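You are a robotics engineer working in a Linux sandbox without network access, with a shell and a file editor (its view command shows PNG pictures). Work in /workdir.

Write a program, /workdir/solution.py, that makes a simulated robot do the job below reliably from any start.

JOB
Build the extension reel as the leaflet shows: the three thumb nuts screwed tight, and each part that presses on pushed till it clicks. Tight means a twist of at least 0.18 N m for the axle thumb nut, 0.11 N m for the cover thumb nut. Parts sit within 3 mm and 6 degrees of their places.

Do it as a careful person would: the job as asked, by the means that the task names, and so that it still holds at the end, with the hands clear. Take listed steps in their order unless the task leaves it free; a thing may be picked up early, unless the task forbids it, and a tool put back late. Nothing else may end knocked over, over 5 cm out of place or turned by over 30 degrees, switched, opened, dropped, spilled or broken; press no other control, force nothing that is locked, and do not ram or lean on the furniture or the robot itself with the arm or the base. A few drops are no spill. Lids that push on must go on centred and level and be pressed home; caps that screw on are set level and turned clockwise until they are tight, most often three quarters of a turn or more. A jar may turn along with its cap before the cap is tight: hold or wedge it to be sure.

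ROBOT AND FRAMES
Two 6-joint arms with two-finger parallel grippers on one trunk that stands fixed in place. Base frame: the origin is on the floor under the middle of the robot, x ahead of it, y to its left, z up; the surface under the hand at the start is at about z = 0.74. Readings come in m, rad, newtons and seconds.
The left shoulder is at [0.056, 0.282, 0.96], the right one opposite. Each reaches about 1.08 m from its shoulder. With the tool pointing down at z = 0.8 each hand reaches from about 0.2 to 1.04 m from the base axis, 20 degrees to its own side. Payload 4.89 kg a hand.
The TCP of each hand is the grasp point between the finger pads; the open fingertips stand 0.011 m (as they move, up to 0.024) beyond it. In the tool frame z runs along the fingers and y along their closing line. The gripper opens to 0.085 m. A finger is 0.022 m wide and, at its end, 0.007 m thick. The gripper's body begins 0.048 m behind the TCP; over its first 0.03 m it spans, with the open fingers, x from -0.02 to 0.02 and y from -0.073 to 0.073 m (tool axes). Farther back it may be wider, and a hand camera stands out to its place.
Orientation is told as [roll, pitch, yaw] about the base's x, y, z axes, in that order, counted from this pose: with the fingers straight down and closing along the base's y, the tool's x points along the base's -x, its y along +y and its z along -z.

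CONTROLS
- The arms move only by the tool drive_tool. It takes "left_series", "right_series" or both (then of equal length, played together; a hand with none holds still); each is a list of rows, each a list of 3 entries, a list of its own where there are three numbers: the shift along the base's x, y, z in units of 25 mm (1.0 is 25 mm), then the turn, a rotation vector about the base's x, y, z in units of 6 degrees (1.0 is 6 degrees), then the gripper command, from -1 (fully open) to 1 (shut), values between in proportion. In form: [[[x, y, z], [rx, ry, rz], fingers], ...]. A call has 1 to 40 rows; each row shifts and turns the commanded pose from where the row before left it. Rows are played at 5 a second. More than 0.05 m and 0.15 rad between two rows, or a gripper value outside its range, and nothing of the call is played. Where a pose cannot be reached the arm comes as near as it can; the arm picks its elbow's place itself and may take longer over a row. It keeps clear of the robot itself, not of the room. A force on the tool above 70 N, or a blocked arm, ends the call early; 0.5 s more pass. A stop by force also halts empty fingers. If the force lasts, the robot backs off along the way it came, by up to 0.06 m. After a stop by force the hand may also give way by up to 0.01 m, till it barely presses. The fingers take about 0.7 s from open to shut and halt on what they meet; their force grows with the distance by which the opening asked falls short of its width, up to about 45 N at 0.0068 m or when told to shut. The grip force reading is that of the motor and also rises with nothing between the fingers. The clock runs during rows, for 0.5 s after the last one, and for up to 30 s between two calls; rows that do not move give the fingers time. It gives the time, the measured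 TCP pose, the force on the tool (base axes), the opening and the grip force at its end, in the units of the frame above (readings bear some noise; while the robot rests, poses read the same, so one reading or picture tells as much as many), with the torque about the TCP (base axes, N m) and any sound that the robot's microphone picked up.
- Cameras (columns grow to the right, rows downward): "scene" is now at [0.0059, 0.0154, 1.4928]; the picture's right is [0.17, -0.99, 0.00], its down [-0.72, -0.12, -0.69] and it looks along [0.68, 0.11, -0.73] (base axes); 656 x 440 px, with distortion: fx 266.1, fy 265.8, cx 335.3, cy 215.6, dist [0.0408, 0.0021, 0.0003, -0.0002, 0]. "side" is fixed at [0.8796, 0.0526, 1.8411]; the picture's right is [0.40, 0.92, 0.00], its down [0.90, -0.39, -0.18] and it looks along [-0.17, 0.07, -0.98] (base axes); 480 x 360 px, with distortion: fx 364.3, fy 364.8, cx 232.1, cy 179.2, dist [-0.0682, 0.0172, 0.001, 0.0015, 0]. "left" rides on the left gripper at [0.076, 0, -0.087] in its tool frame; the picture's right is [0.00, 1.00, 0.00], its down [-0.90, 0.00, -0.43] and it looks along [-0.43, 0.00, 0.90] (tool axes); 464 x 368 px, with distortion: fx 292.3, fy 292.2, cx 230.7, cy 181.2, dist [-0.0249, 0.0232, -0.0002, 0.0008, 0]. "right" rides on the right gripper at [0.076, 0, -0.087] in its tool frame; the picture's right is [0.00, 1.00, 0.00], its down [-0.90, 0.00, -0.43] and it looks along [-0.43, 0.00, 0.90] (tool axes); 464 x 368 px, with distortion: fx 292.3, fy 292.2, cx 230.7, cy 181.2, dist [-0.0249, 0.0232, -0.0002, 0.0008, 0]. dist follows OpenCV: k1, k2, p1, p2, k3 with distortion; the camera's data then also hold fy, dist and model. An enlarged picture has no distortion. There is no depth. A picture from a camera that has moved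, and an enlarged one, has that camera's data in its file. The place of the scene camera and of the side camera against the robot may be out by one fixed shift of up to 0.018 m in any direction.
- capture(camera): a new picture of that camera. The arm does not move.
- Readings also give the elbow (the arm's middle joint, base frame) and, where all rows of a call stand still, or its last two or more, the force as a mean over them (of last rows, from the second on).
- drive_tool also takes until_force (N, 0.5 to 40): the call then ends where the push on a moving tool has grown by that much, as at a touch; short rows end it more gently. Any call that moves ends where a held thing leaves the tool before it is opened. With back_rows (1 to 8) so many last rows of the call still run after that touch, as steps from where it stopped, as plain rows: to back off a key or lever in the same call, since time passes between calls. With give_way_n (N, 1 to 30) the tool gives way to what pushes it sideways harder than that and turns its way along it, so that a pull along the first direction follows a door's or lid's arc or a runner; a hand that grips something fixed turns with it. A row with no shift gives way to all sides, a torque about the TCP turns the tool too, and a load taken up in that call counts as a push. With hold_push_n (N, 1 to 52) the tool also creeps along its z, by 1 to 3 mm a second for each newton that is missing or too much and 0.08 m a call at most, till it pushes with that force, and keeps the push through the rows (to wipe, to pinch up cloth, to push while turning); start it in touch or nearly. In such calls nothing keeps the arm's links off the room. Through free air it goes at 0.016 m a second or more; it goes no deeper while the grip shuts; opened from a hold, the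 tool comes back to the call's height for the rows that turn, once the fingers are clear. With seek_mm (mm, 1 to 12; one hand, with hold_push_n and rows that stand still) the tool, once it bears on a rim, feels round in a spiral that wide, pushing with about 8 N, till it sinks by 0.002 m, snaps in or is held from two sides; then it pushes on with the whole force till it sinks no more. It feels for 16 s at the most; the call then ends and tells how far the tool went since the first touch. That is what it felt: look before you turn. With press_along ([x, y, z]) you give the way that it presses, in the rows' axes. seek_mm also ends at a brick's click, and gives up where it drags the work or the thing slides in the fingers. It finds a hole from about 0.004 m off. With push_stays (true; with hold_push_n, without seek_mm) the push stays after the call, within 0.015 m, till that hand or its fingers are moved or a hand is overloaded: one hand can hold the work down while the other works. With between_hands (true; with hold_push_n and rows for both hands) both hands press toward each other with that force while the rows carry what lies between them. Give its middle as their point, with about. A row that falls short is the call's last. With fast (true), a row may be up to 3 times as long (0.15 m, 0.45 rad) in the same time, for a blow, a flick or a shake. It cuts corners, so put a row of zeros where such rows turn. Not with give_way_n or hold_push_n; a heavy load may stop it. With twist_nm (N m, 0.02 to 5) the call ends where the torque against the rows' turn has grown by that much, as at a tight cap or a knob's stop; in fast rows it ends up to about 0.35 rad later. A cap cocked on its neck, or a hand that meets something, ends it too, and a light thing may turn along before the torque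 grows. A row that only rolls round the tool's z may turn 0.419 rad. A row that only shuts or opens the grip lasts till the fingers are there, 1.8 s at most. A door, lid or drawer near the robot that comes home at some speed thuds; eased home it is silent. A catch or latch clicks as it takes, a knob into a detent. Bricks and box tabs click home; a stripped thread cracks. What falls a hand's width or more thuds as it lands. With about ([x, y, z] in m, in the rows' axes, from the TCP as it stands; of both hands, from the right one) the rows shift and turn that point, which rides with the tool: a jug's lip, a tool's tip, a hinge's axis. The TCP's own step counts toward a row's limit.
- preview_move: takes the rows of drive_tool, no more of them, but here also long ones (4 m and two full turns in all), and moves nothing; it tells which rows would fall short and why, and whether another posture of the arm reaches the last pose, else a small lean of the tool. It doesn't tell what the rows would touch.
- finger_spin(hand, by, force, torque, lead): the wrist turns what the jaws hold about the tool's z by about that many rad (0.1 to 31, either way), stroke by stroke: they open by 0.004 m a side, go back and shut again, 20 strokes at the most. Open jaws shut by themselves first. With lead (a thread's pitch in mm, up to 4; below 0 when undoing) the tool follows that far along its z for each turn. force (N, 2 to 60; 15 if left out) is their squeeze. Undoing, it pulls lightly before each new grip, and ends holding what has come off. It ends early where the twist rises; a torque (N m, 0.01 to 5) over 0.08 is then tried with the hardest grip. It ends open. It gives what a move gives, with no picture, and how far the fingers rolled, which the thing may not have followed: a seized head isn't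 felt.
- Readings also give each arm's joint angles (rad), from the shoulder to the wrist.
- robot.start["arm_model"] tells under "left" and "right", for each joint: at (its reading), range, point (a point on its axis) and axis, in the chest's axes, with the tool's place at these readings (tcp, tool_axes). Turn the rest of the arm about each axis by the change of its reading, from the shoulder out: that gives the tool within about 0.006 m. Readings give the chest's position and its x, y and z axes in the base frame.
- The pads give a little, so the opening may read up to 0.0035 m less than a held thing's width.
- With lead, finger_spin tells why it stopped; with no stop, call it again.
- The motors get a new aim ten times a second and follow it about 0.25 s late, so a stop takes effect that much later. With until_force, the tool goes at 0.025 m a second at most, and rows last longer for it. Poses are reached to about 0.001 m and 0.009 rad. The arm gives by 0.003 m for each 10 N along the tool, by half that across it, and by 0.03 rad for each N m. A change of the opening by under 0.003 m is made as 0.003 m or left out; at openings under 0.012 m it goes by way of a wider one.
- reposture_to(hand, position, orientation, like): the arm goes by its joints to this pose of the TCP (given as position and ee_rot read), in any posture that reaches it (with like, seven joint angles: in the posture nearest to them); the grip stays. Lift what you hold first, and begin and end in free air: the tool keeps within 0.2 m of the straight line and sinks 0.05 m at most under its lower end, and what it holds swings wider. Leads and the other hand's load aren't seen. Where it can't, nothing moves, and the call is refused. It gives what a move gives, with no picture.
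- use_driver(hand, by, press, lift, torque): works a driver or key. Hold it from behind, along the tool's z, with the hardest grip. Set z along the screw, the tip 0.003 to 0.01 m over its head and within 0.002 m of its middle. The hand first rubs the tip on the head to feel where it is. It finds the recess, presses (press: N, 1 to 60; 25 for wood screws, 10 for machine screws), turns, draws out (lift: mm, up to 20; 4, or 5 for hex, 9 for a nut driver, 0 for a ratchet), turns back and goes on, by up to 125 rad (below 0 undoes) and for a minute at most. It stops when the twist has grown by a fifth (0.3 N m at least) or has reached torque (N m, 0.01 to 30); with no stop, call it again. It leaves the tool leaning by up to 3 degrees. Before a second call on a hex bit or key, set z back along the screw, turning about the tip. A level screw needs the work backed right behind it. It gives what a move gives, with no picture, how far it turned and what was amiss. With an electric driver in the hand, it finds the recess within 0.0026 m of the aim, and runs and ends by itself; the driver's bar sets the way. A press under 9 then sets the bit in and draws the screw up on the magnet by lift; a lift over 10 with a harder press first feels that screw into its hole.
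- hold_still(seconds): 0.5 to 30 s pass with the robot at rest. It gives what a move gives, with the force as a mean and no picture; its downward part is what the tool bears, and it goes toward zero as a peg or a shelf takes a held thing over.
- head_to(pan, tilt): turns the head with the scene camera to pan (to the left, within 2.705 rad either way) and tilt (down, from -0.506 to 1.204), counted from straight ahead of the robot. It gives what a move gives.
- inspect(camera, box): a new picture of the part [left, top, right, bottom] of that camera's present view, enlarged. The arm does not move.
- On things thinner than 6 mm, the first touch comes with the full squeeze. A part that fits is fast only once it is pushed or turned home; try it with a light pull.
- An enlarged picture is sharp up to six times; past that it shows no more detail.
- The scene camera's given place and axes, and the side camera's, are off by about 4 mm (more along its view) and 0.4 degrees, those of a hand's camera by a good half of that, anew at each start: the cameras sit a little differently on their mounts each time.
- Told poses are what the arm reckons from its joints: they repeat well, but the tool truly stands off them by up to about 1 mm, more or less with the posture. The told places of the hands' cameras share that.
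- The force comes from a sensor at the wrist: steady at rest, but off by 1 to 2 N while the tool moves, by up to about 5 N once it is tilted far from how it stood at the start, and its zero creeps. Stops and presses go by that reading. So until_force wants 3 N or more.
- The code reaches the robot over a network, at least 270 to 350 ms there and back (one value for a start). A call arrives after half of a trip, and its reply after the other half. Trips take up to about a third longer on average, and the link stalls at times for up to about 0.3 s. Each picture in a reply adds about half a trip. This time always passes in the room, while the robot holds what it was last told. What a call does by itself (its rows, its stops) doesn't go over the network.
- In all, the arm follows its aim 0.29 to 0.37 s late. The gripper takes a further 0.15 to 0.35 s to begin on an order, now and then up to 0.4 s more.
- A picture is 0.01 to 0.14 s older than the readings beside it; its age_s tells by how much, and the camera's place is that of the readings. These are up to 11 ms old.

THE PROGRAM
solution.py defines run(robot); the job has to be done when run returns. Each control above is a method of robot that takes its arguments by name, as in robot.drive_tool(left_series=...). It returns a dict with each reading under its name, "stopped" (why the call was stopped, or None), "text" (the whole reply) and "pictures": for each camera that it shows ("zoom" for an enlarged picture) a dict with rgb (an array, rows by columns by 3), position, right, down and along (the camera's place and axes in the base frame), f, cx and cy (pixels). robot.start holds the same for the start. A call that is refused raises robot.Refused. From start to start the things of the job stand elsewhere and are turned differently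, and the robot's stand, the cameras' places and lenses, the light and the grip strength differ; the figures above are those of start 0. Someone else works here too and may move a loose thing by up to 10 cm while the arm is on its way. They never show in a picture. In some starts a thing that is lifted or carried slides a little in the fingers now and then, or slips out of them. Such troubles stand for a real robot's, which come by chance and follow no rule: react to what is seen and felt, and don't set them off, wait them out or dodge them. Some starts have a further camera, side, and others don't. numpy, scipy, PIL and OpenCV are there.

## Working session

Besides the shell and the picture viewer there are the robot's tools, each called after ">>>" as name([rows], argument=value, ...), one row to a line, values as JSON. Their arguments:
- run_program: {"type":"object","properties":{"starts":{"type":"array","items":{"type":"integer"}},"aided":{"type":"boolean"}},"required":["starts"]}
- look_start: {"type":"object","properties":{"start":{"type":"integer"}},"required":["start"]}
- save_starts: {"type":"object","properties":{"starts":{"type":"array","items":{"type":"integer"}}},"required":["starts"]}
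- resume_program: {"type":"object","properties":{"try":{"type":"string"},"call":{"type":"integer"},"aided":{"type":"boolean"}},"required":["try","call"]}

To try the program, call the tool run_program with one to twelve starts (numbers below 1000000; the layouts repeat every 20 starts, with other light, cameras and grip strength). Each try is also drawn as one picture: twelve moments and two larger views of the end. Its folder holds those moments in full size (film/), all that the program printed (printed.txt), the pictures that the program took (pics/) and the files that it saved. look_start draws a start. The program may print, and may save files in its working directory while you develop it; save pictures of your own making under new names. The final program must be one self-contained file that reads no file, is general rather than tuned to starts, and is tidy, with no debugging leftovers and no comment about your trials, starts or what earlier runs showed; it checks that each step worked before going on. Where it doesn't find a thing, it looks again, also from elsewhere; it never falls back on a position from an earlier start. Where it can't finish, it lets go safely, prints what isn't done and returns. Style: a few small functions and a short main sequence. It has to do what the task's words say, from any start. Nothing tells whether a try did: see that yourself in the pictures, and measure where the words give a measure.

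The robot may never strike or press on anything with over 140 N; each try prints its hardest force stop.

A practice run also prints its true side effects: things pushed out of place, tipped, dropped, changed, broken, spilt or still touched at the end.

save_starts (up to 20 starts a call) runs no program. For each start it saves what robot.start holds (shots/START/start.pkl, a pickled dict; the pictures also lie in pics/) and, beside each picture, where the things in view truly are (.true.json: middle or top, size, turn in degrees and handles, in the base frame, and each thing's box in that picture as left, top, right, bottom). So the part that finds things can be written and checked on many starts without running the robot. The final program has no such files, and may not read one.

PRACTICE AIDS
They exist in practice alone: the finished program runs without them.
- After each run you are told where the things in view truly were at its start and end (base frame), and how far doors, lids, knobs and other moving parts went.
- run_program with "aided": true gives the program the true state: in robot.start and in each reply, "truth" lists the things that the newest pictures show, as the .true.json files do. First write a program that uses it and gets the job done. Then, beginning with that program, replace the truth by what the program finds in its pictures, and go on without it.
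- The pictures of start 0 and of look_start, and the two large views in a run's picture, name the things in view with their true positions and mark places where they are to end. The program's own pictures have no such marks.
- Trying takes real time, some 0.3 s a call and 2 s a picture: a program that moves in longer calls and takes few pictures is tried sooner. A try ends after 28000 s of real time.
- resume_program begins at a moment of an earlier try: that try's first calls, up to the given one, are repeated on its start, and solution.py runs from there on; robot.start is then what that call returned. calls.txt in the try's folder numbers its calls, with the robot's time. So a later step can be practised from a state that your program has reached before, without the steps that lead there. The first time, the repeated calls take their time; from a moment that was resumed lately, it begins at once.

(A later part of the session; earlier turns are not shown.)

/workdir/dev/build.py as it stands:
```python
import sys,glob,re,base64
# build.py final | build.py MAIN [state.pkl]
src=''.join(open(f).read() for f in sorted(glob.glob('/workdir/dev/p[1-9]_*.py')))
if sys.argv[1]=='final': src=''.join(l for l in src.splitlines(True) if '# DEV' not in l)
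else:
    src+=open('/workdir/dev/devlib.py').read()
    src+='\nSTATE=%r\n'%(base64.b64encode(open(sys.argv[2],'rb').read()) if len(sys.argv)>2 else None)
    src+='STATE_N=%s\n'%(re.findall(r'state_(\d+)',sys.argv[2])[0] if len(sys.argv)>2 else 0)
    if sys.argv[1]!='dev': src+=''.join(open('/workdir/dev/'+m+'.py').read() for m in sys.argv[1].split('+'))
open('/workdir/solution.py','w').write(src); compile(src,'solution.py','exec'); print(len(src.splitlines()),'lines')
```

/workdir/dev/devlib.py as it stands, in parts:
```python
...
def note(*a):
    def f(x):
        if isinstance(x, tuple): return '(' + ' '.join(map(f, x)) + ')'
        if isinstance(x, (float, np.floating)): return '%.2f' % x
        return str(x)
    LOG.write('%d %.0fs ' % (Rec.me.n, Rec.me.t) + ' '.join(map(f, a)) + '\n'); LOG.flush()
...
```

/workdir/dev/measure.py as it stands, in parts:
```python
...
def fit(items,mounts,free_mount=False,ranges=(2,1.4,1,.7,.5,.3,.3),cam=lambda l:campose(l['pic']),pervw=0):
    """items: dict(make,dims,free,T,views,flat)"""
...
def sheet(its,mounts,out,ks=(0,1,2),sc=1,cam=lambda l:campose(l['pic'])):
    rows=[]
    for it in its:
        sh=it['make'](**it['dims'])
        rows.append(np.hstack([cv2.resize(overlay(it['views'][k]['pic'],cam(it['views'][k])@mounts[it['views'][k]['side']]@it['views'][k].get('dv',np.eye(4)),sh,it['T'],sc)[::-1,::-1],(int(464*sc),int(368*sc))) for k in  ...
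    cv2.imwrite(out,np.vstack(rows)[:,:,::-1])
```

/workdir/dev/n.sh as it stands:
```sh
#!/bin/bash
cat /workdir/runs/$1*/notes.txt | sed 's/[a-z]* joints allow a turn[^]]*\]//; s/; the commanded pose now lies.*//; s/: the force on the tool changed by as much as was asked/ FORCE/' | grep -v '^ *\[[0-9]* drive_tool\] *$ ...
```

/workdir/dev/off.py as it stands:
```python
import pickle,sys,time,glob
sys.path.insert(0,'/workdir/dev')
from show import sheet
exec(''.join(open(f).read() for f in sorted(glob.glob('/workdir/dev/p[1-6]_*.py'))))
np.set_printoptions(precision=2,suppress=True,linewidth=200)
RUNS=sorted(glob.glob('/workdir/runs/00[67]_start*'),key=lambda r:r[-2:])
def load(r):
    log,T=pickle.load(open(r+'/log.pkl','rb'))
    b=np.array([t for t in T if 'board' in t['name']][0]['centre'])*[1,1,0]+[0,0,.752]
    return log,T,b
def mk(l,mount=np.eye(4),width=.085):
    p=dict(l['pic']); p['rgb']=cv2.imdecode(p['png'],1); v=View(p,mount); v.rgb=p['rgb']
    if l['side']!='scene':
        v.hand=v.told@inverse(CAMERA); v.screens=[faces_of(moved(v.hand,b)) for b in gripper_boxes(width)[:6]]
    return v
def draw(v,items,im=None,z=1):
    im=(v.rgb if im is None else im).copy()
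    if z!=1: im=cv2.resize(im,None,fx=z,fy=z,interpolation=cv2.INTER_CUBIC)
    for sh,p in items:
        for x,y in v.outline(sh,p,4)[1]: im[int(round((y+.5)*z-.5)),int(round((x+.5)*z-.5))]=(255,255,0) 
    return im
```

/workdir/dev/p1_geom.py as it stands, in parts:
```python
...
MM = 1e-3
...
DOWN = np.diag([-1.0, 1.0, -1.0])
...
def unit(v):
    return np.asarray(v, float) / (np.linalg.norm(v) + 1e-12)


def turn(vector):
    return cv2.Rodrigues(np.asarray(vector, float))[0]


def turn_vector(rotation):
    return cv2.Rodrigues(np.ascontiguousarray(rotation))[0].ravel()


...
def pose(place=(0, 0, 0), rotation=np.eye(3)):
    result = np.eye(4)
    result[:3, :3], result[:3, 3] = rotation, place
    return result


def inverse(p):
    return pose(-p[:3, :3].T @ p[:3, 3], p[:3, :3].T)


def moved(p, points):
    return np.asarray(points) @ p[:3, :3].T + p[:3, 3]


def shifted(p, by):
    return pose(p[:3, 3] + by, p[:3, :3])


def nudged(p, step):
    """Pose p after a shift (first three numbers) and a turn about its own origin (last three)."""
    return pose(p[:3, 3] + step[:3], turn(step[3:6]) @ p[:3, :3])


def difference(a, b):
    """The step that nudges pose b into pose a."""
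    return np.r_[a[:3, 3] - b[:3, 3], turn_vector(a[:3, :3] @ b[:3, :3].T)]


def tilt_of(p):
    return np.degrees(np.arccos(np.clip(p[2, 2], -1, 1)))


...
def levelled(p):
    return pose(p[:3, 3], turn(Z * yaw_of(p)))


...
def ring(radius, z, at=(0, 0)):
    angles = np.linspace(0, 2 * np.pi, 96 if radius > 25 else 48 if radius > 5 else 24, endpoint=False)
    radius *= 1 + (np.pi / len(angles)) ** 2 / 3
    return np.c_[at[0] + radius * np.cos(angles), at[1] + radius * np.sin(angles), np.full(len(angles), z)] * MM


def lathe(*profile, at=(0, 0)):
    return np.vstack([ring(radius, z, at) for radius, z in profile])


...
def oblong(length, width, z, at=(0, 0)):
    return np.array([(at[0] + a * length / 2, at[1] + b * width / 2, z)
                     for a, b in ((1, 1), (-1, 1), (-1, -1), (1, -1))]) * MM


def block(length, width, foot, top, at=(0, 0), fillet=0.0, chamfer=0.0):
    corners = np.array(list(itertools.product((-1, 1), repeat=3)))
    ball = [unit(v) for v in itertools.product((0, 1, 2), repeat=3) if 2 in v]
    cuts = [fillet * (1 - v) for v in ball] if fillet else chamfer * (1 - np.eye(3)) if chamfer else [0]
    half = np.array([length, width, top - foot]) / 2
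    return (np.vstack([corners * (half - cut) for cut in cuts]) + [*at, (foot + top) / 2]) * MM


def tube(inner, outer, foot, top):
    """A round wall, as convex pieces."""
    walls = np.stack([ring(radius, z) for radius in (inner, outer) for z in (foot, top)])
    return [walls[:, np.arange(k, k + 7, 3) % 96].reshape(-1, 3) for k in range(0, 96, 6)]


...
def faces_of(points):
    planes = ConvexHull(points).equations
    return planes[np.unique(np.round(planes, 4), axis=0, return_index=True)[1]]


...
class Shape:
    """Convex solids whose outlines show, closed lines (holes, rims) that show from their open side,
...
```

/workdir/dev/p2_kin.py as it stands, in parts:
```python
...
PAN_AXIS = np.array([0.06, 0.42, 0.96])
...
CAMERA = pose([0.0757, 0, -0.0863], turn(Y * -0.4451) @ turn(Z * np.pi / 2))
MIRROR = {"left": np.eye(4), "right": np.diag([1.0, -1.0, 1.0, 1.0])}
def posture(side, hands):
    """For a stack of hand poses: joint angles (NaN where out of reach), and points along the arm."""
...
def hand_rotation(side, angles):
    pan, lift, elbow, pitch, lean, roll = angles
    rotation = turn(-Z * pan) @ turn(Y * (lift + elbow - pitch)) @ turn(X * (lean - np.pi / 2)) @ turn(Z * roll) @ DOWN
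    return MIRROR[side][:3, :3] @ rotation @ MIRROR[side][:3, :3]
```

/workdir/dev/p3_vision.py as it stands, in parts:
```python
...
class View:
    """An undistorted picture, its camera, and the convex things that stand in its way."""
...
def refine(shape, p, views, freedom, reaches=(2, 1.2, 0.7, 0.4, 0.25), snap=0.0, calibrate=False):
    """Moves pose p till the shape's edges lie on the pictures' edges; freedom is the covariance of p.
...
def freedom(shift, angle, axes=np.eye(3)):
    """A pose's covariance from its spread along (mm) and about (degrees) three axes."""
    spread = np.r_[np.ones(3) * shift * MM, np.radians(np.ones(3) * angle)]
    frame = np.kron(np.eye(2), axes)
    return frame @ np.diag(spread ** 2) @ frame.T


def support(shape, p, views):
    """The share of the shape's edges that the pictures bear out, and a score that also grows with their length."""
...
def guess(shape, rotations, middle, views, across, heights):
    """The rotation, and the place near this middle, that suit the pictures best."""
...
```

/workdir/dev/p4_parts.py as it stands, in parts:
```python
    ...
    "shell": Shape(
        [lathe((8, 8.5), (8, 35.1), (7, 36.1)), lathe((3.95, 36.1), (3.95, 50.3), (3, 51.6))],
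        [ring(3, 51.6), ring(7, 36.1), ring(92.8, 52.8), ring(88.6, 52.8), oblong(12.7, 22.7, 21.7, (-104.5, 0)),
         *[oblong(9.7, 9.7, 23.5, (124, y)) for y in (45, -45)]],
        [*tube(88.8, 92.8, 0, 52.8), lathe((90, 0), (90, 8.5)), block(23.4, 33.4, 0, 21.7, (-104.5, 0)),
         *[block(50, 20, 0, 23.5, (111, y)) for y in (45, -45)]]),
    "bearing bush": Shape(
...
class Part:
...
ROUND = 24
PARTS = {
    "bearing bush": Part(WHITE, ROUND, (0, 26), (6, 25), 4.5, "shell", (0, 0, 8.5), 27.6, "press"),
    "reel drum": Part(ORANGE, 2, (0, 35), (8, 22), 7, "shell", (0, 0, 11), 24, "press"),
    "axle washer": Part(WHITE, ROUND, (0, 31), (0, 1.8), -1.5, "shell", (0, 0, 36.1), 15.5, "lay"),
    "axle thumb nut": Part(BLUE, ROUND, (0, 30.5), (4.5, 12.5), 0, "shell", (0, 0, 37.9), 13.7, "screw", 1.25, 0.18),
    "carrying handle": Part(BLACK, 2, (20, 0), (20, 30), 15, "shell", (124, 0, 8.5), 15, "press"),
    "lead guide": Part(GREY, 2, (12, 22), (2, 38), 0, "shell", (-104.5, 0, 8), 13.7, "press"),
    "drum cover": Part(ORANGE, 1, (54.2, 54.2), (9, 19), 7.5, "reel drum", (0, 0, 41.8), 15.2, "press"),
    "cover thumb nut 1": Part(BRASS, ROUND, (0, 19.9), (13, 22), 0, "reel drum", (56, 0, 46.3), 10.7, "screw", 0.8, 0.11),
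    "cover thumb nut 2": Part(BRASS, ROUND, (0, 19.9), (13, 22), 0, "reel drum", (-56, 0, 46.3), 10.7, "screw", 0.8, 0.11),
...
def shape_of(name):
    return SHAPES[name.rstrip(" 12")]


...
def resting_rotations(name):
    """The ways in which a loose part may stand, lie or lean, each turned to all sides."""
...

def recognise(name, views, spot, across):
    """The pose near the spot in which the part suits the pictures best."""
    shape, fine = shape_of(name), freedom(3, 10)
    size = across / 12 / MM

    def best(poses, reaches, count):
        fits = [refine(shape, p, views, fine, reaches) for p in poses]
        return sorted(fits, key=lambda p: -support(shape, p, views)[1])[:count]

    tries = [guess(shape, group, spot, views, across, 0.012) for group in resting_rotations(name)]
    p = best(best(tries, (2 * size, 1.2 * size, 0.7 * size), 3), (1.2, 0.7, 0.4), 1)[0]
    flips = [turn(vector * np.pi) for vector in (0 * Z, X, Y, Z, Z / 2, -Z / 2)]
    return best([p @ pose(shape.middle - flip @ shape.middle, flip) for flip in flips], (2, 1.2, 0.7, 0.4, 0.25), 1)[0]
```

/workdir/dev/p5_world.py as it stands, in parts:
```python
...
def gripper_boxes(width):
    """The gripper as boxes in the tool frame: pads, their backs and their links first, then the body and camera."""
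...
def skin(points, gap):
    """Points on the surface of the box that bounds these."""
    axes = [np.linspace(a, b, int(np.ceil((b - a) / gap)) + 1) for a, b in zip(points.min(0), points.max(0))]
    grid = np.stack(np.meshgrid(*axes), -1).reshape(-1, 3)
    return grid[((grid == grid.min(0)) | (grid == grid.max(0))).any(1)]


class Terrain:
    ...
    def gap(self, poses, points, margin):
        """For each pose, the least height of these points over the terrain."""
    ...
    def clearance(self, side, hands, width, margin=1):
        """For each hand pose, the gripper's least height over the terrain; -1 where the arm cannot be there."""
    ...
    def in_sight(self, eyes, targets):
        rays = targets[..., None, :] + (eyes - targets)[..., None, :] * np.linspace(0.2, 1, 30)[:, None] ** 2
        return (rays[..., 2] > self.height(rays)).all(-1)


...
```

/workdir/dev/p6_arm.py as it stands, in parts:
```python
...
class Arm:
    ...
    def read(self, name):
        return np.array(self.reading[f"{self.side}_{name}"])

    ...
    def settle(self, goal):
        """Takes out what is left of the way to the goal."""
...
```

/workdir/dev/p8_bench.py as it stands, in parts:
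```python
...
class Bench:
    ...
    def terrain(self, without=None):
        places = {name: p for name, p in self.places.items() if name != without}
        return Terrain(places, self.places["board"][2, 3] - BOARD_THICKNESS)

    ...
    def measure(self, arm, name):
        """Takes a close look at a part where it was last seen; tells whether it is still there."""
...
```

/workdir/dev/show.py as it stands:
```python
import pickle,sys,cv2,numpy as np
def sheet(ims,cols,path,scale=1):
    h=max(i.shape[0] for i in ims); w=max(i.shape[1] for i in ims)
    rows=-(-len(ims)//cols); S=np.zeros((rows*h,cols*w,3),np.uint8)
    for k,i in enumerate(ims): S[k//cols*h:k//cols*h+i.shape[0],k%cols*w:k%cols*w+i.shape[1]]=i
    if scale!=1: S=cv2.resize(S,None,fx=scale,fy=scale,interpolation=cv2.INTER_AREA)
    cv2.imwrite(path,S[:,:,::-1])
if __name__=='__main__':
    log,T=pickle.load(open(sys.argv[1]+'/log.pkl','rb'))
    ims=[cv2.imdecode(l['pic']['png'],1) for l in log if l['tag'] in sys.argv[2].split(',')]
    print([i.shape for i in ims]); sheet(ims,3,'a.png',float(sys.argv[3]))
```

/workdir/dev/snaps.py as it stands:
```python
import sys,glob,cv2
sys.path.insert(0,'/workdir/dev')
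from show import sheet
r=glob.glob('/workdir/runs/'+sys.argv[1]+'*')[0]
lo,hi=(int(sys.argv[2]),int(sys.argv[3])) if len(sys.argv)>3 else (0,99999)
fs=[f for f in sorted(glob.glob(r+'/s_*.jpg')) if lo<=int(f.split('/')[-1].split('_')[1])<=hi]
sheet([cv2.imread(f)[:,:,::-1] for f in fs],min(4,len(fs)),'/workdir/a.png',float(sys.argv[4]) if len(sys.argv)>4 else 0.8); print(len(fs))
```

```bash
cd /workdir
cat dev/m9.py | head -50; cat dev/measure.py | head -40
```

```text
exec(open('/workdir/dev/off.py').read())
import measure
cal=pickle.load(open('dev/cal.pkl','rb')); R={**pickle.load(open('dev/fits0.pkl','rb')),**pickle.load(open('dev/fits1.pkl','rb'))}
def rblock(l,w,a,b,f,at=(0,0)):
    corners=np.array(list(itertools.product((-1,1),repeat=3))); ball=[unit(v) for v in itertools.product((0,1,2),repeat=3) if 2 in v]
    return (np.vstack([corners*(np.array([l,w,b-a])/2-f*(1-v)) for v in ball])+[*at,(a+b)/2])*MM
M={
'carrying handle':(lambda l,w,a,b,f,ll,lw,y:Shape([rblock(l,w,a,b,f),block(ll,lw,0,a,(0,y)),block(ll,lw,0,a,(0,-y))]),dict(l=19,w=114,a=15,b=35,f=4,ll=9,lw=9,y=45)),
'axle thumb nut':(lambda rc,hc,r,h1,rt,h,rh:Shape([lathe((rc,0),(rc,hc)),lathe((r,hc),(r,h1),(rt,h))],[ring(rh,h),on_foot(ring(rh,0)),on_foot(ring(rc,0))]),dict(rc=12.5,hc=4,r=15.3,h1=12.2,rt=14.1,h=14,rh=4.3)),
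'cover thumb nut':(lambda rc,hc,r,h1,rt,h,rh:Shape([lathe((rc,0),(rc,hc)),lathe((r,hc),(r,h1),(rt,h))],[ring(rh,h),ring(rt,h),on_foot(ring(rh,0)),on_foot(ring(rc,0))]),dict(rc=8,hc=4.3,r=9.93,h1=21.5,rt=9.03,h=24,rh=2.82)),
'lead guide':(lambda l,w,h,c,rh,zh:Shape([block(l,w,0,h,chamfer=c)],[on_side(ring(rh,0,(0,zh)),x) for x in (l/2,-l/2)]),dict(l=12,w=22,h=40,c=1.4,rh=4.7,zh=27)),
'thermal cutout':(lambda l,w,h,f,r,t,rt:Shape([rblock(l,w,0,h,f),lathe((r,h),(r,t-1),(rt,t))]),dict(l=16,w=20,h=22,f=1.5,r=3,t=29,rt=2)),
'reset button':(lambda r,h,f,rh:Shape([lathe((r,0),*rounded(r,h,f))],[on_foot(ring(rh,0))]),dict(r=7,h=12.4,f=2,rh=3.3)),
'crank grip':(lambda r,h0,R,h1,h,f,rh:Shape([lathe((r,0),(r,h0)),lathe((r,h0),(R,h1),*rounded(R,h,f))],[on_foot(ring(rh,0))]),dict(r=9.5,h0=17,R=11,h1=20.5,h=30.5,f=3.8,rh=4.3)),
'socket module':(lambda l,w,h,c,a,b,x,d,e,u,v:Shape([block(l,w,0,h,chamfer=c)],[oblong(a,b,h,(x,0)),oblong(d,e,h,(-u,v)),oblong(d,e,h,(-u,-v))]),dict(l=46,w=46,h=28,c=1.3,a=8.7,b=4.7,x=11.1,d=4.7,e=7.1,u=11.1,v=11.1)),
'bearing bush':(lambda rf,hf,r,h0,r1,h1,r2,h,rh:Shape([lathe((rf,0),(rf,hf)),lathe((r,hf),(r,h0)),lathe((r1,h0),(r1,h1),(r2,h))],[ring(rh,h),on_foot(ring(rh,0))]),dict(rf=19,hf=2.5,r=13,h0=24.5,r1=12.3,h1=25.9,r2=11.5,h=26.7,rh=8.4)),
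'axle washer':(lambda r,h,rh:Shape([lathe((r,0),(r,h))],[ring(rh,h),on_foot(ring(rh,0))]),dict(r=15.5,h=1.8,rh=4.3)),
}
def ring(radius,z,at=(0,0)):
    a=np.linspace(0,2*np.pi,48,endpoint=False); radius*=1+(np.pi/48)**2/3; return np.c_[at[0]+radius*np.cos(a),at[1]+radius*np.sin(a),np.full(48,z)]*MM
acc={}
for r in RUNS:
    log,T,b=load(r)
    for (rr,tag),p in R.items():
        if rr!=r or tag[0] not in M: continue
        L=[l for l in log if l['tag']==tag]
        for l in L: l['pic']['rgb']=cv2.imdecode(l['pic']['png'],1)
        mk_,d=M[tag[0]]; it=dict(make=mk_,dims=dict(d),free=list(d),T=p,views=L,name=tag[0])
        measure.fit([it],{L[0]['side']:cal[r,L[0]['side']][0]},ranges=(1.2,1,.7,.7,.5,.5,.3,.3))
        t=[t for t in T if tuple(t['centre'])==tag[1]][0]
        acc.setdefault(tag[0],[]).append([*it['dims'].values(),it['med'],t['tilt']]); acc.setdefault('size '+tag[0],t['size'])
for n,(f,d) in M.items():
    a=np.array(acc[n]); print(n,acc['size '+n],' '.join('%s=%.2f±%.2f'%(k,np.median(a[:,i]),a[:,i].std()) for i,k in enumerate([*d,'med'])))
    ly=a[(a[:,-1]>30)]
    if 0<len(ly)<len(a): print('     lying',np.median(ly,0))
# dev tool: joint fit of dimensions, poses and camera mount on logged close-ups
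import sys; sys.path.insert(0,'dev')
from p1_geom import *
import pickle
from scipy.optimize import least_squares
np.set_printoptions(precision=3,suppress=True,linewidth=200)
def campose(p):
    R=np.array([p['right'],p['down'],p['along']],float).T; u,_,v=np.linalg.svd(R); return pose(p['position'],u@v)
def proj(p,C,P):
    c=moved(inverse(C),P); return c[:,:2]/c[:,2:]*p['f']+[p['cx'],p['cy']]
def search(img,uv,n,R):
    t=np.c_[-n[:,1],n[:,0]]; s=np.arange(-R-2,R+2.01,0.5)
    prof=0
    for k in(-2,-1,0,1,2):
        q=(uv+k*t*1.2)[:,None]+s[None,:,None]*n[:,None]
        prof=prof+cv2.remap(img,q[...,0].astype('f4'),q[...,1].astype('f4'),cv2.INTER_LINEAR,borderMode=cv2.BORDER_REPLICATE)/5
    g=np.linalg.norm(prof[:,4:]-prof[:,:-4],axis=2); s=s[2:-2]
    pk=(g[:,1:-1]>=g[:,:-2])&(g[:,1:-1]>g[:,2:])
    w=pk*np.sqrt(g[:,1:-1])*np.exp(-0.5*(s[1:-1]/(R*0.8))**2)
    i=w.argmax(1)+1; r=np.arange(len(i)); a,b,c=g[r,i-1],g[r,i],g[r,i+1]
    off=s[i]+0.25*(a-c)/np.minimum(a-2*b+c,-1e-6)*(w.max(1)>0)
    ok=(w.max(1)>0)&(uv>3).all(1)&(uv<np.array(img.shape[1::-1])-4).all(1)
    return off,ok*b/(b+6)
def samples(sh,eye,sp):
    P,W=sh.edges(eye,sp)
    V=np.vstack(sh.solids+sh.lines)
    return P,W
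def overlay(p,C,sh,T,sc=1,gam=0.6):
    im=(255*(p['rgb']/255.)**gam).astype(np.uint8); im=cv2.resize(im,None,fx=sc,fy=sc,interpolation=cv2.INTER_CUBIC)
    eye=moved(inverse(T),C[:3,3]); P,W=sh.edges(eye,np.linalg.norm(eye)/p['f']*6/sc)
    for u,v in (proj(p,C,moved(T,P))+0.5)*sc-0.5:
        cv2.circle(im,(int(round(u*16)),int(round(v*16))),12,(255,0,255),-1,cv2.LINE_AA,4)
    return im
def fit(items,mounts,free_mount=False,ranges=(2,1.4,1,.7,.5,.3,.3),cam=lambda l:campose(l['pic']),pervw=0):
    """items: dict(make,dims,free,T,views,flat)"""
    for R in ranges:
        cols=0; rows=[]
        for it in items: it['c0']=cols; cols+=6+len(it['free'])
        mc={}
        for k in mounts: mc[k]=cols; cols+=6
```

```bash
cd /workdir && cat > dev/m10.py <<'E'
exec(open('/workdir/dev/off.py').read())
import measure
cal=pickle.load(open('dev/cal.pkl','rb')); W=pickle.load(open('dev/places.pkl','rb'))
def mk_(x1,w,y,h,px,pw,ph):
    return Shape([block(x1-84,w,0,h,((x1+84)/2,s*y)) for s in (1,-1)]+[block(px-90,pw,0,ph,(-(px+90)/2,0))],
      [ring(92.8,52.8),ring(88.6,52.8),oblong(12.7,22.7,21.7,(-104.5,0)),*[oblong(9.7,9.7,23.5,(124,v)) for v in (45,-45)]],[lathe((92.6,0),(92.6,52.5))])
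d=dict(x1=136,w=20,y=45,h=23.5,px=116.2,pw=33.4,ph=21.7); ims=[]
for r in RUNS[:3]:
    log,T,b=load(r); print({str(l['tag']) for l in log if isinstance(l['tag'],str)})
    L=[l for l in log if l['side']=='left' and isinstance(l['tag'],str) and l['tag'] in ('cal','shell','wide') and l['pic']['f']<900]
    if not L: break
    for l in L: l['pic']['rgb']=cv2.imdecode(l['pic']['png'],1)
    it=dict(make=mk_,dims=dict(d),free=list(d),T=W[r]['shell'],views=L,name='s')
    measure.fit([it],{'left':cal[r,'left'][0]},ranges=(3,2,1.4,1,.7,.7,.5)); print(len(L),{k:round(v,2) for k,v in it['dims'].items()})
    if not ims: ims=[draw(mk(l,cal[r,'left'][0]),[(mk_(**it['dims']),it['T'])],z=1.5) for l in L[:4]]
if ims: sheet([cv2.convertScaleAbs(i,alpha=1.5) for i in ims],2,'a.png')
E
OMP_NUM_THREADS=1 python3 dev/m10.py
```

```text
{'survey', 'scene', 'cal'}
5 {'x1': np.float64(136.67), 'w': np.float64(18.96), 'y': np.float64(45.1), 'h': np.float64(22.59), 'px': np.float64(115.78), 'pw': np.float64(32.48), 'ph': np.float64(21.85)}
{'survey', 'scene', 'cal'}
5 {'x1': np.float64(136.26), 'w': np.float64(19.03), 'y': np.float64(45.08), 'h': np.float64(22.73), 'px': np.float64(115.91), 'pw': np.float64(32.63), 'ph': np.float64(21.72)}
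{'survey', 'scene', 'cal'}
5 {'x1': np.float64(136.29), 'w': np.float64(19.03), 'y': np.float64(45.1), 'h': np.float64(22.9), 'px': np.float64(115.74), 'pw': np.float64(32.63), 'ph': np.float64(21.63)}
```

View /workdir/a.png

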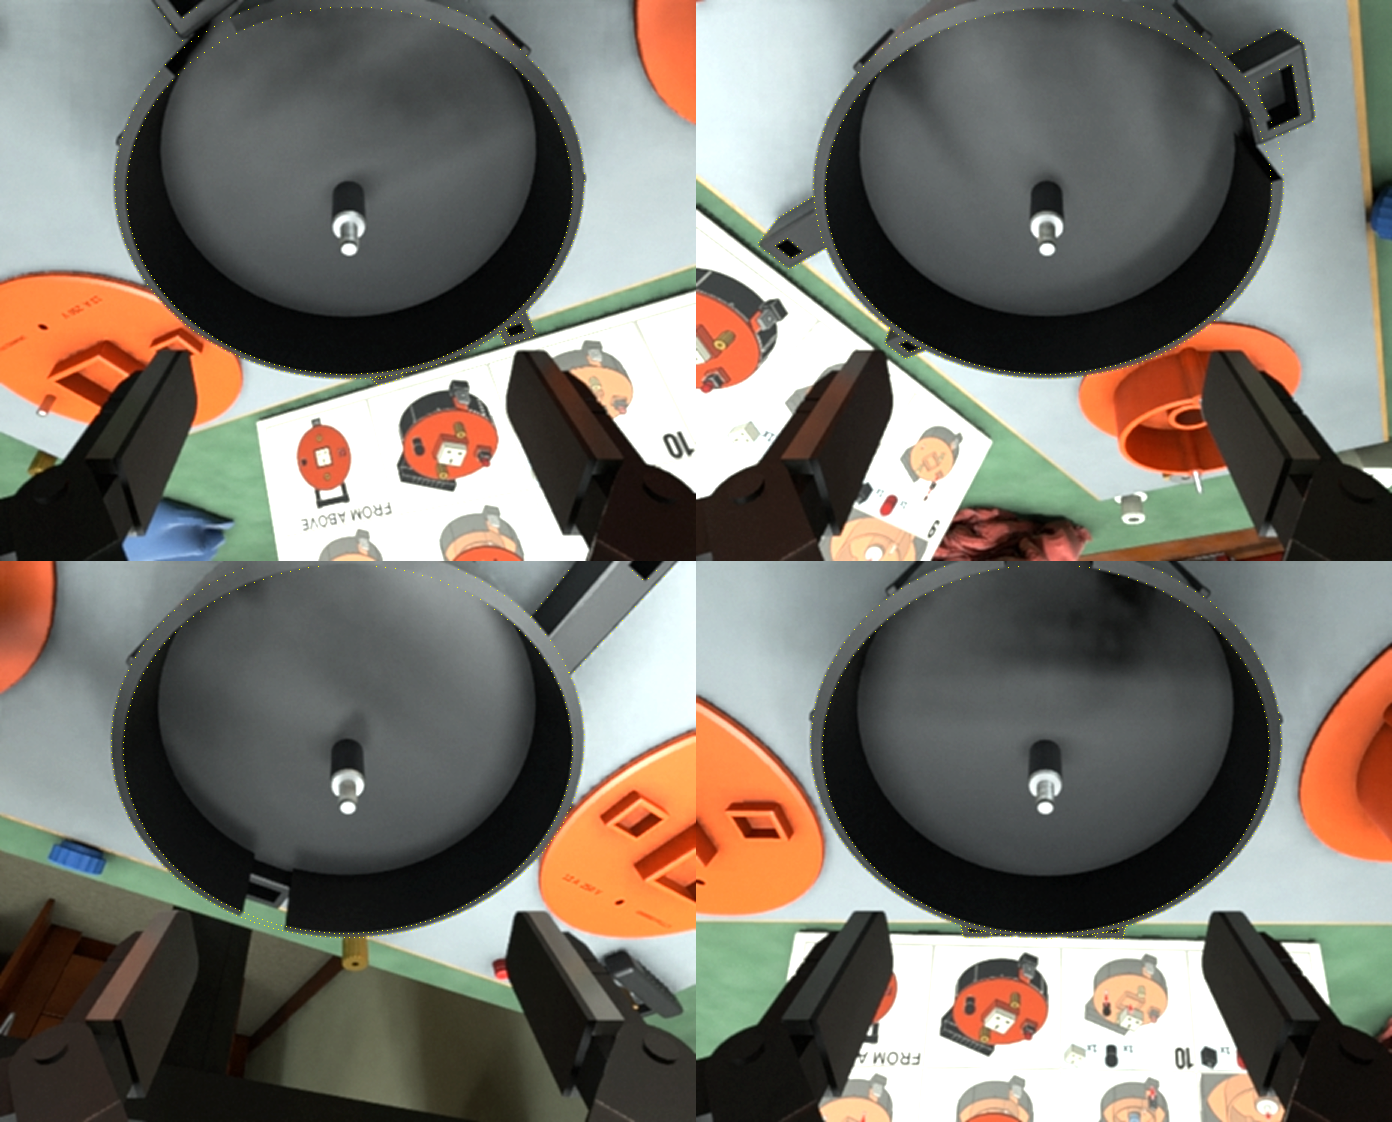

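```bash
cd /workdir && cp -r dev /tmp/dev_bak1 && python3 - <<'E'
s=open('dev/p4_parts.py').read()
s=s.replace("""        [lathe((8, 8.5), (8, 35.1), (7, 36.1)), lathe((3.95, 36.1), (3.95, 50.3), (3, 51.6))],""",
"""        [lathe((8, 8.5), (8, 35.1), (7, 36.1)), lathe((3.95, 36.1), (3.95, 50.3), (3, 51.6)),
         block(25.8, 32.6, 0, 21.7, (-102.9, 0)), *[block(52.4, 19, 0, 22.8, (110.2, y)) for y in (45, -45)]],""")
s=s.replace("""        [*tube(88.8, 92.8, 0, 52.8), lathe((90, 0), (90, 8.5)), block(23.4, 33.4, 0, 21.7, (-104.5, 0)),
         *[block(50, 20, 0, 23.5, (111, y)) for y in (45, -45)]]),""","""        [*tube(88.8, 92.8, 0, 52.8), lathe((90, 0), (90, 8.5))]),""")
s=s.replace('(0, 0, 8.5), 27.6, "press"','(0, 0, 8.5), 27.6, "lay"').replace('(0, 0, 11), 24, "press"','(0, 0, 12), 23.2, "lay"').replace('(0, 0, 41.8), 15.2, "press"','(0, 0, 41), 16, "lay"')
s=s.replace('46.3), 10.7','45.5), 11.5')
a=s.index("def recognise")
s=s[:a]+'''def best_fits(shape, poses, views, reaches, count=1):
    fits = [refine(shape, p, views, freedom(3, 10), reaches) for p in poses]
    return sorted(fits, key=lambda p: -support(shape, p, views)[1])[:count]


def pin_down(name, p, views):
    """The exact pose of a part that is about at p, or turned over there."""
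    shape, turns = shape_of(name), [0 * Z, X, Y, Z, Z / 2, -Z / 2]
    flips = [turn(vector * np.pi) for vector in turns[:{ROUND: 2, 2: 3, 1: 6}[PARTS[name].alike]]]
    p = best_fits(shape, [p @ pose(shape.middle - flip @ shape.middle, flip) for flip in flips], views, (2, 1.2, 0.7, 0.4, 0.25))[0]
    if name == "axle washer" and tilt_of(p) > 90:
        p = p @ pose(2 * shape.middle, flips[1])
    flat = refine(shape, levelled(p), views, freedom(2, (0.01, 0.01, 3)), (0.7, 0.4, 0.25)) if tilt_of(p) < 4 else p
    return flat if support(shape, flat, views)[1] > 0.95 * support(shape, p, views)[1] else p


def recognise(name, views, spot, across):
    """The pose near the spot in which the part suits the pictures best."""
    shape, size = shape_of(name), across / 12 / MM
    tries = [guess(shape, group, spot, views, across, 0.012) for group in resting_rotations(name)]
    tries = best_fits(shape, tries, views, (2 * size, 1.2 * size, 0.7 * size), 3)
    return pin_down(name, best_fits(shape, tries, views, (1.2, 0.7, 0.4))[0], views)

'''
open('dev/p4_parts.py','w').write(s)
E
cat > dev/p6_arm.py <<'E'


# ---------------------------------------------------------------- one arm

OPEN = 0.085
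REST = np.zeros(6)
DETOUR = np.array([2 * MM, 2 * MM, 3 * MM, 0.02, 0.02, 0.02])


class Trouble(Exception):
    """A step did not work out."""


@functools.cache
def hull_points(name):
    points = shape_of(name).points
    outer, faces = skin(points, 8 * MM), faces_of(points)
    return np.vstack([points[::2], outer[(outer @ faces[:, :3].T + faces[:, 3]).max(1) < 3 * MM]])


class Arm:
    def __init__(self, robot, side):
        self.robot, self.side, self.reading = robot, side, robot.start
        self.opening = OPEN
        self.mount = np.eye(4)      # how the camera sits against where it is told to be
        self.skew = np.zeros(6)     # from the told TCP to the one that goes with the told camera
        self.load = None            # the name of the part in the fingers
        self.held = np.eye(4)       # and its pose in the tool frame
        self.home = pose([0.45, 0.5, 1.05] if side == "left" else [0.42, -0.33, 1.05], DOWN)
        picture = robot.start["pictures"][side]
        self.lens = picture["f"], np.array([picture["cx"], picture["cy"]]), np.array(picture["rgb"].shape[1::-1])

    def read(self, name):
        return np.array(self.reading[f"{self.side}_{name}"])

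    @property
    def hand(self):
        roll, pitch, yaw = self.read("ee_rot")
        return nudged(pose(self.read("position"), turn(Z * yaw) @ turn(Y * pitch) @ turn(X * roll) @ DOWN), self.skew)

    @property
    def width(self):
        return float(self.read("grip_width"))

    def play(self, steps, **options):
        """Plays steps (shift and turn in the base frame); returns why they were stopped, if they were."""
        grip = float(np.clip(1 - 2 * self.opening / OPEN, -1, 1))
        rows = [[(step[:3] / 0.025).tolist(), (step[3:] / np.radians(6)).tolist(), grip] for step in steps]
        for first in range(0, len(rows), 40):
            self.reading = self.robot.drive_tool(**{f"{self.side}_series": rows[first:first + 40]}, **options)
            if self.reading["stopped"]:
                break
        return self.reading["stopped"]

    def way(self, start, goal, stride):
        """Poses on the straight line from start to goal, turning as the joints would."""
        first, last = posture(self.side, [start, goal])[0]
        swing = np.linalg.norm(difference(goal, start)[3:])
        by_joints = not np.isnan(first + last).any() and np.abs(last - first).max() > 0.3
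        if by_joints:
            swing = max(np.linalg.norm(turn_vector(hand_rotation(self.side, first + (last - first) * (t + 0.1))
                                                   @ hand_rotation(self.side, first + (last - first) * t).T))
                        for t in (0, 0.3, 0.6, 0.9)) * 10
        count = int(max(np.linalg.norm(goal[:3, 3] - start[:3, 3]) / stride, swing / 0.135)) + 1
        poses = [nudged(start, difference(goal, start) * k / count) for k in range(1, count)]
        for k, p in enumerate(poses if by_joints else (), 1):
            p[:3, :3] = hand_rotation(self.side, first + (last - first) * k / count)
        return [*poses, goal]

    def move(self, *goals):
        """Goes straight through the goals."""
        poses = [self.hand]
        for goal in goals:
            poses += [*self.way(poses[-1], goal, 0.03 if self.load else 0.045), goal]
        stopped = self.play([difference(b, a) for a, b in zip(poses, poses[1:])])
        if stopped:
            raise Trouble(f"the {self.side} arm was {stopped}")

    def shift(self, by, stride=0.015, **options):
        """Shifts the hand without turning it; tells whether it was stopped."""
        count = int(np.linalg.norm(by) / stride) + 1
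        return bool(self.play([np.r_[by / count, 0, 0, 0]] * count, **options))

    def feel(self, by, force, stride=3 * MM):
        """Shifts the hand slowly; tells whether it met something on the way."""
        return self.shift(by, stride, until_force=force)

    def push(self, force, rows=6, **options):
        """Presses straight down with a force."""
        return self.play([REST] * rows, hold_push_n=force, press_along=[0, 0, -1], **options)

    def settle(self, goal):
        """Takes out what is left of the way to the goal, by a detour since the joints do not follow tiny steps."""
        for _ in range(4):
            error = difference(goal, self.hand)
            note('settle', error[:3] * 1e3, np.degrees(error[3:])) # DEV
            if np.linalg.norm(error[:2]) < 0.25 * MM and np.linalg.norm(error[3:]) < 0.006:
                return
            self.move(nudged(goal, DETOUR), goal)

    def room(self, terrain, hands):
        """The clearance that gripper and load have in passing through these poses."""
        hands = np.reshape(hands, (-1, 4, 4))
        gaps = terrain.clearance(self.side, hands, max(self.width, self.opening), 4)
        return np.minimum(gaps, terrain.gap(hands, moved(self.held, hull_points(self.load)), 4)) if self.load else gaps

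    def travel(self, terrain, goal):
        """Goes to the goal over all that stands in between."""
        start = self.hand
        needed = min(0.025, self.room(terrain, [start, goal]).min() - 2 * MM)
        for lift, pull in sorted(itertools.product((0, 0.03, 0.06, 0.1, 0.16), (0, 0.04, 0.1, 0.2)), key=sum):
            level = max(start[2, 3], goal[2, 3]) + lift
            stops = [shifted(p, [-pull, 0, level - p[2, 3]]) for p in (start, goal)] if lift or pull else []
            poses = [p for a, b in zip([start, *stops], [*stops, goal]) for p in self.way(a, b, 0.01)]
            if self.room(terrain, poses).min() >= max(needed, -0.5):
                return self.move(*stops, goal)
        raise Trouble(f"the {self.side} arm found no free way")

    def fingers(self, opening):
        self.opening = float(np.clip(opening, 0, OPEN))
        self.play([REST])

    def look(self, target, radius):
        """A picture of what lies within the radius of the target."""
        f, centre, size = self.lens
        seen = moved(inverse(self.hand @ CAMERA @ self.mount), target)
        half = np.minimum(max(f * radius / seen[2], size[1] / 12) * size / size[1], size / 2)
        middle = np.clip(seen[:2] / seen[2] * f + centre, half, size - half)
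        box = np.round(np.r_[middle - half, middle + half]).astype(int).tolist()
        view = View(self.robot.inspect(camera=self.side, box=box)["pictures"]["zoom"], self.mount)
        self.skew = self.skew + difference(view.told @ inverse(CAMERA), self.hand)
        view.screens = view.fingers = [faces_of(moved(self.hand, box)) for box in gripper_boxes(self.width)[:6]]
        return view

    def vantages(self, terrain, target, aim):
        """Free hand poses that have the target at the aim (tool frame), what each costs, and their lines of sight."""
        away = unit((target - MIRROR[self.side][:3, :3] @ PAN_AXIS) * [1, 1, 0])
        leans = [np.cross(away, Z) * angle for angle in (0, 0.15, 0.3, 0.5, 0.7, -0.25)] + [0.3 * away, -0.3 * away]
        rotations = [turn(lean) @ turn(Z * yaw) @ DOWN for lean in leans for yaw in np.radians(np.arange(0, 360, 22.5))]
        options = np.array([pose(target - rotation @ aim * far, rotation) for far in (1, 1.6) for rotation in rotations])
        options = options[(self.room(terrain, options) > 0.018) & np.isfinite(posture(self.side, options + pose(5 * MM * away) - pose())[0][:, 0])]
        if not len(options):
            raise Trouble(f"the {self.side} arm cannot look at {np.round(target, 2)}")
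        eyes = (options @ CAMERA)[:, :3, 3]
        costs = 2 * ~terrain.in_sight(eyes, target) + 0.04 * posture(self.side, options)[0][:, 5] ** 2
        costs += 8 * np.linalg.norm(options[:, :3, 3] - target, axis=1)
        return options, costs, (eyes - target) / np.linalg.norm(eyes - target, axis=1)[:, None]

    def survey(self, terrain, sights, height):
        """Pictures of each sight (a point and a radius) from two sides, if possible by a mere half turn of the wrist."""
        self.opening = OPEN
        options, costs, rays = self.vantages(terrain, np.mean([point for point, _ in sights], axis=0), height * Z)
        fingers = options[:, :3, 2]
        costs += 1.5 * np.linalg.norm(fingers + Z, axis=1)
        totals = costs + costs[:, None] + np.linalg.norm(fingers - fingers[:, None], axis=2)
        totals -= 5 * np.linalg.norm(rays - rays[:, None], axis=2).clip(0, 0.95)
        pair, views = options[list(np.unravel_index(totals.argmin(), totals.shape))], []
        for vantage in sorted(pair, key=lambda p: abs(posture(self.side, p)[0][0, 5] - self.read("joint angles")[6] * ROLL_SIGN[self.side])):
            self.travel(terrain, vantage)
            views += [self.look(point, radius) for point, radius in sights]
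        return views

    def look_down(self, terrain, target):
        """A wide, steep picture from high above the target."""
        self.opening = OPEN
        options, costs, rays = self.vantages(terrain, target, np.array([-0.046, 0, 0.274]))
        costs += 0.2 * np.abs(posture(self.side, options)[0][:, 5]) - 2.5 * rays[:, 2]
        self.travel(terrain, options[costs.argmin()])
        return self.look(target, 1.0)
E
cat > /tmp/t.py <<'E'
exec(open('/workdir/dev/off.py').read())
for side,p,y in (('left',[0.6931,-0.0688,0.8108],-2.0),('right',[.5716,-.1764,1.0358],0.)):
    print(posture(side,pose(p,turn(Z*y)@DOWN))[0])
print(posture('left',pose([0.6931,-0.0688,0.8108],turn(Z*-.518)@DOWN))[0],'told 0.487, 0.902, 0.0, 1.122, 2.037, 1.564, -0.03')
print(posture('left',pose([0.693,-0.068,0.818],turn(Z*-3.13)@DOWN))[0],'told -2.65')
print('right told: 0.206, 0.169, 0.0, 1.662, 1.831, 1.571, 0.206')
E
python3 /tmp/t.py
```

```text
[[ 0.49  0.91  1.11  2.02  1.57 -1.51]]
[[0.21 0.17 1.66 1.83 1.57 0.21]]
[[ 0.49  0.91  1.11  2.02  1.57 -0.03]] told 0.487, 0.902, 0.0, 1.122, 2.037, 1.564, -0.03
[[ 0.49  0.9   1.11  2.01  1.57 -2.64]] told -2.65
right told: 0.206, 0.169, 0.0, 1.662, 1.831, 1.571, 0.206
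```

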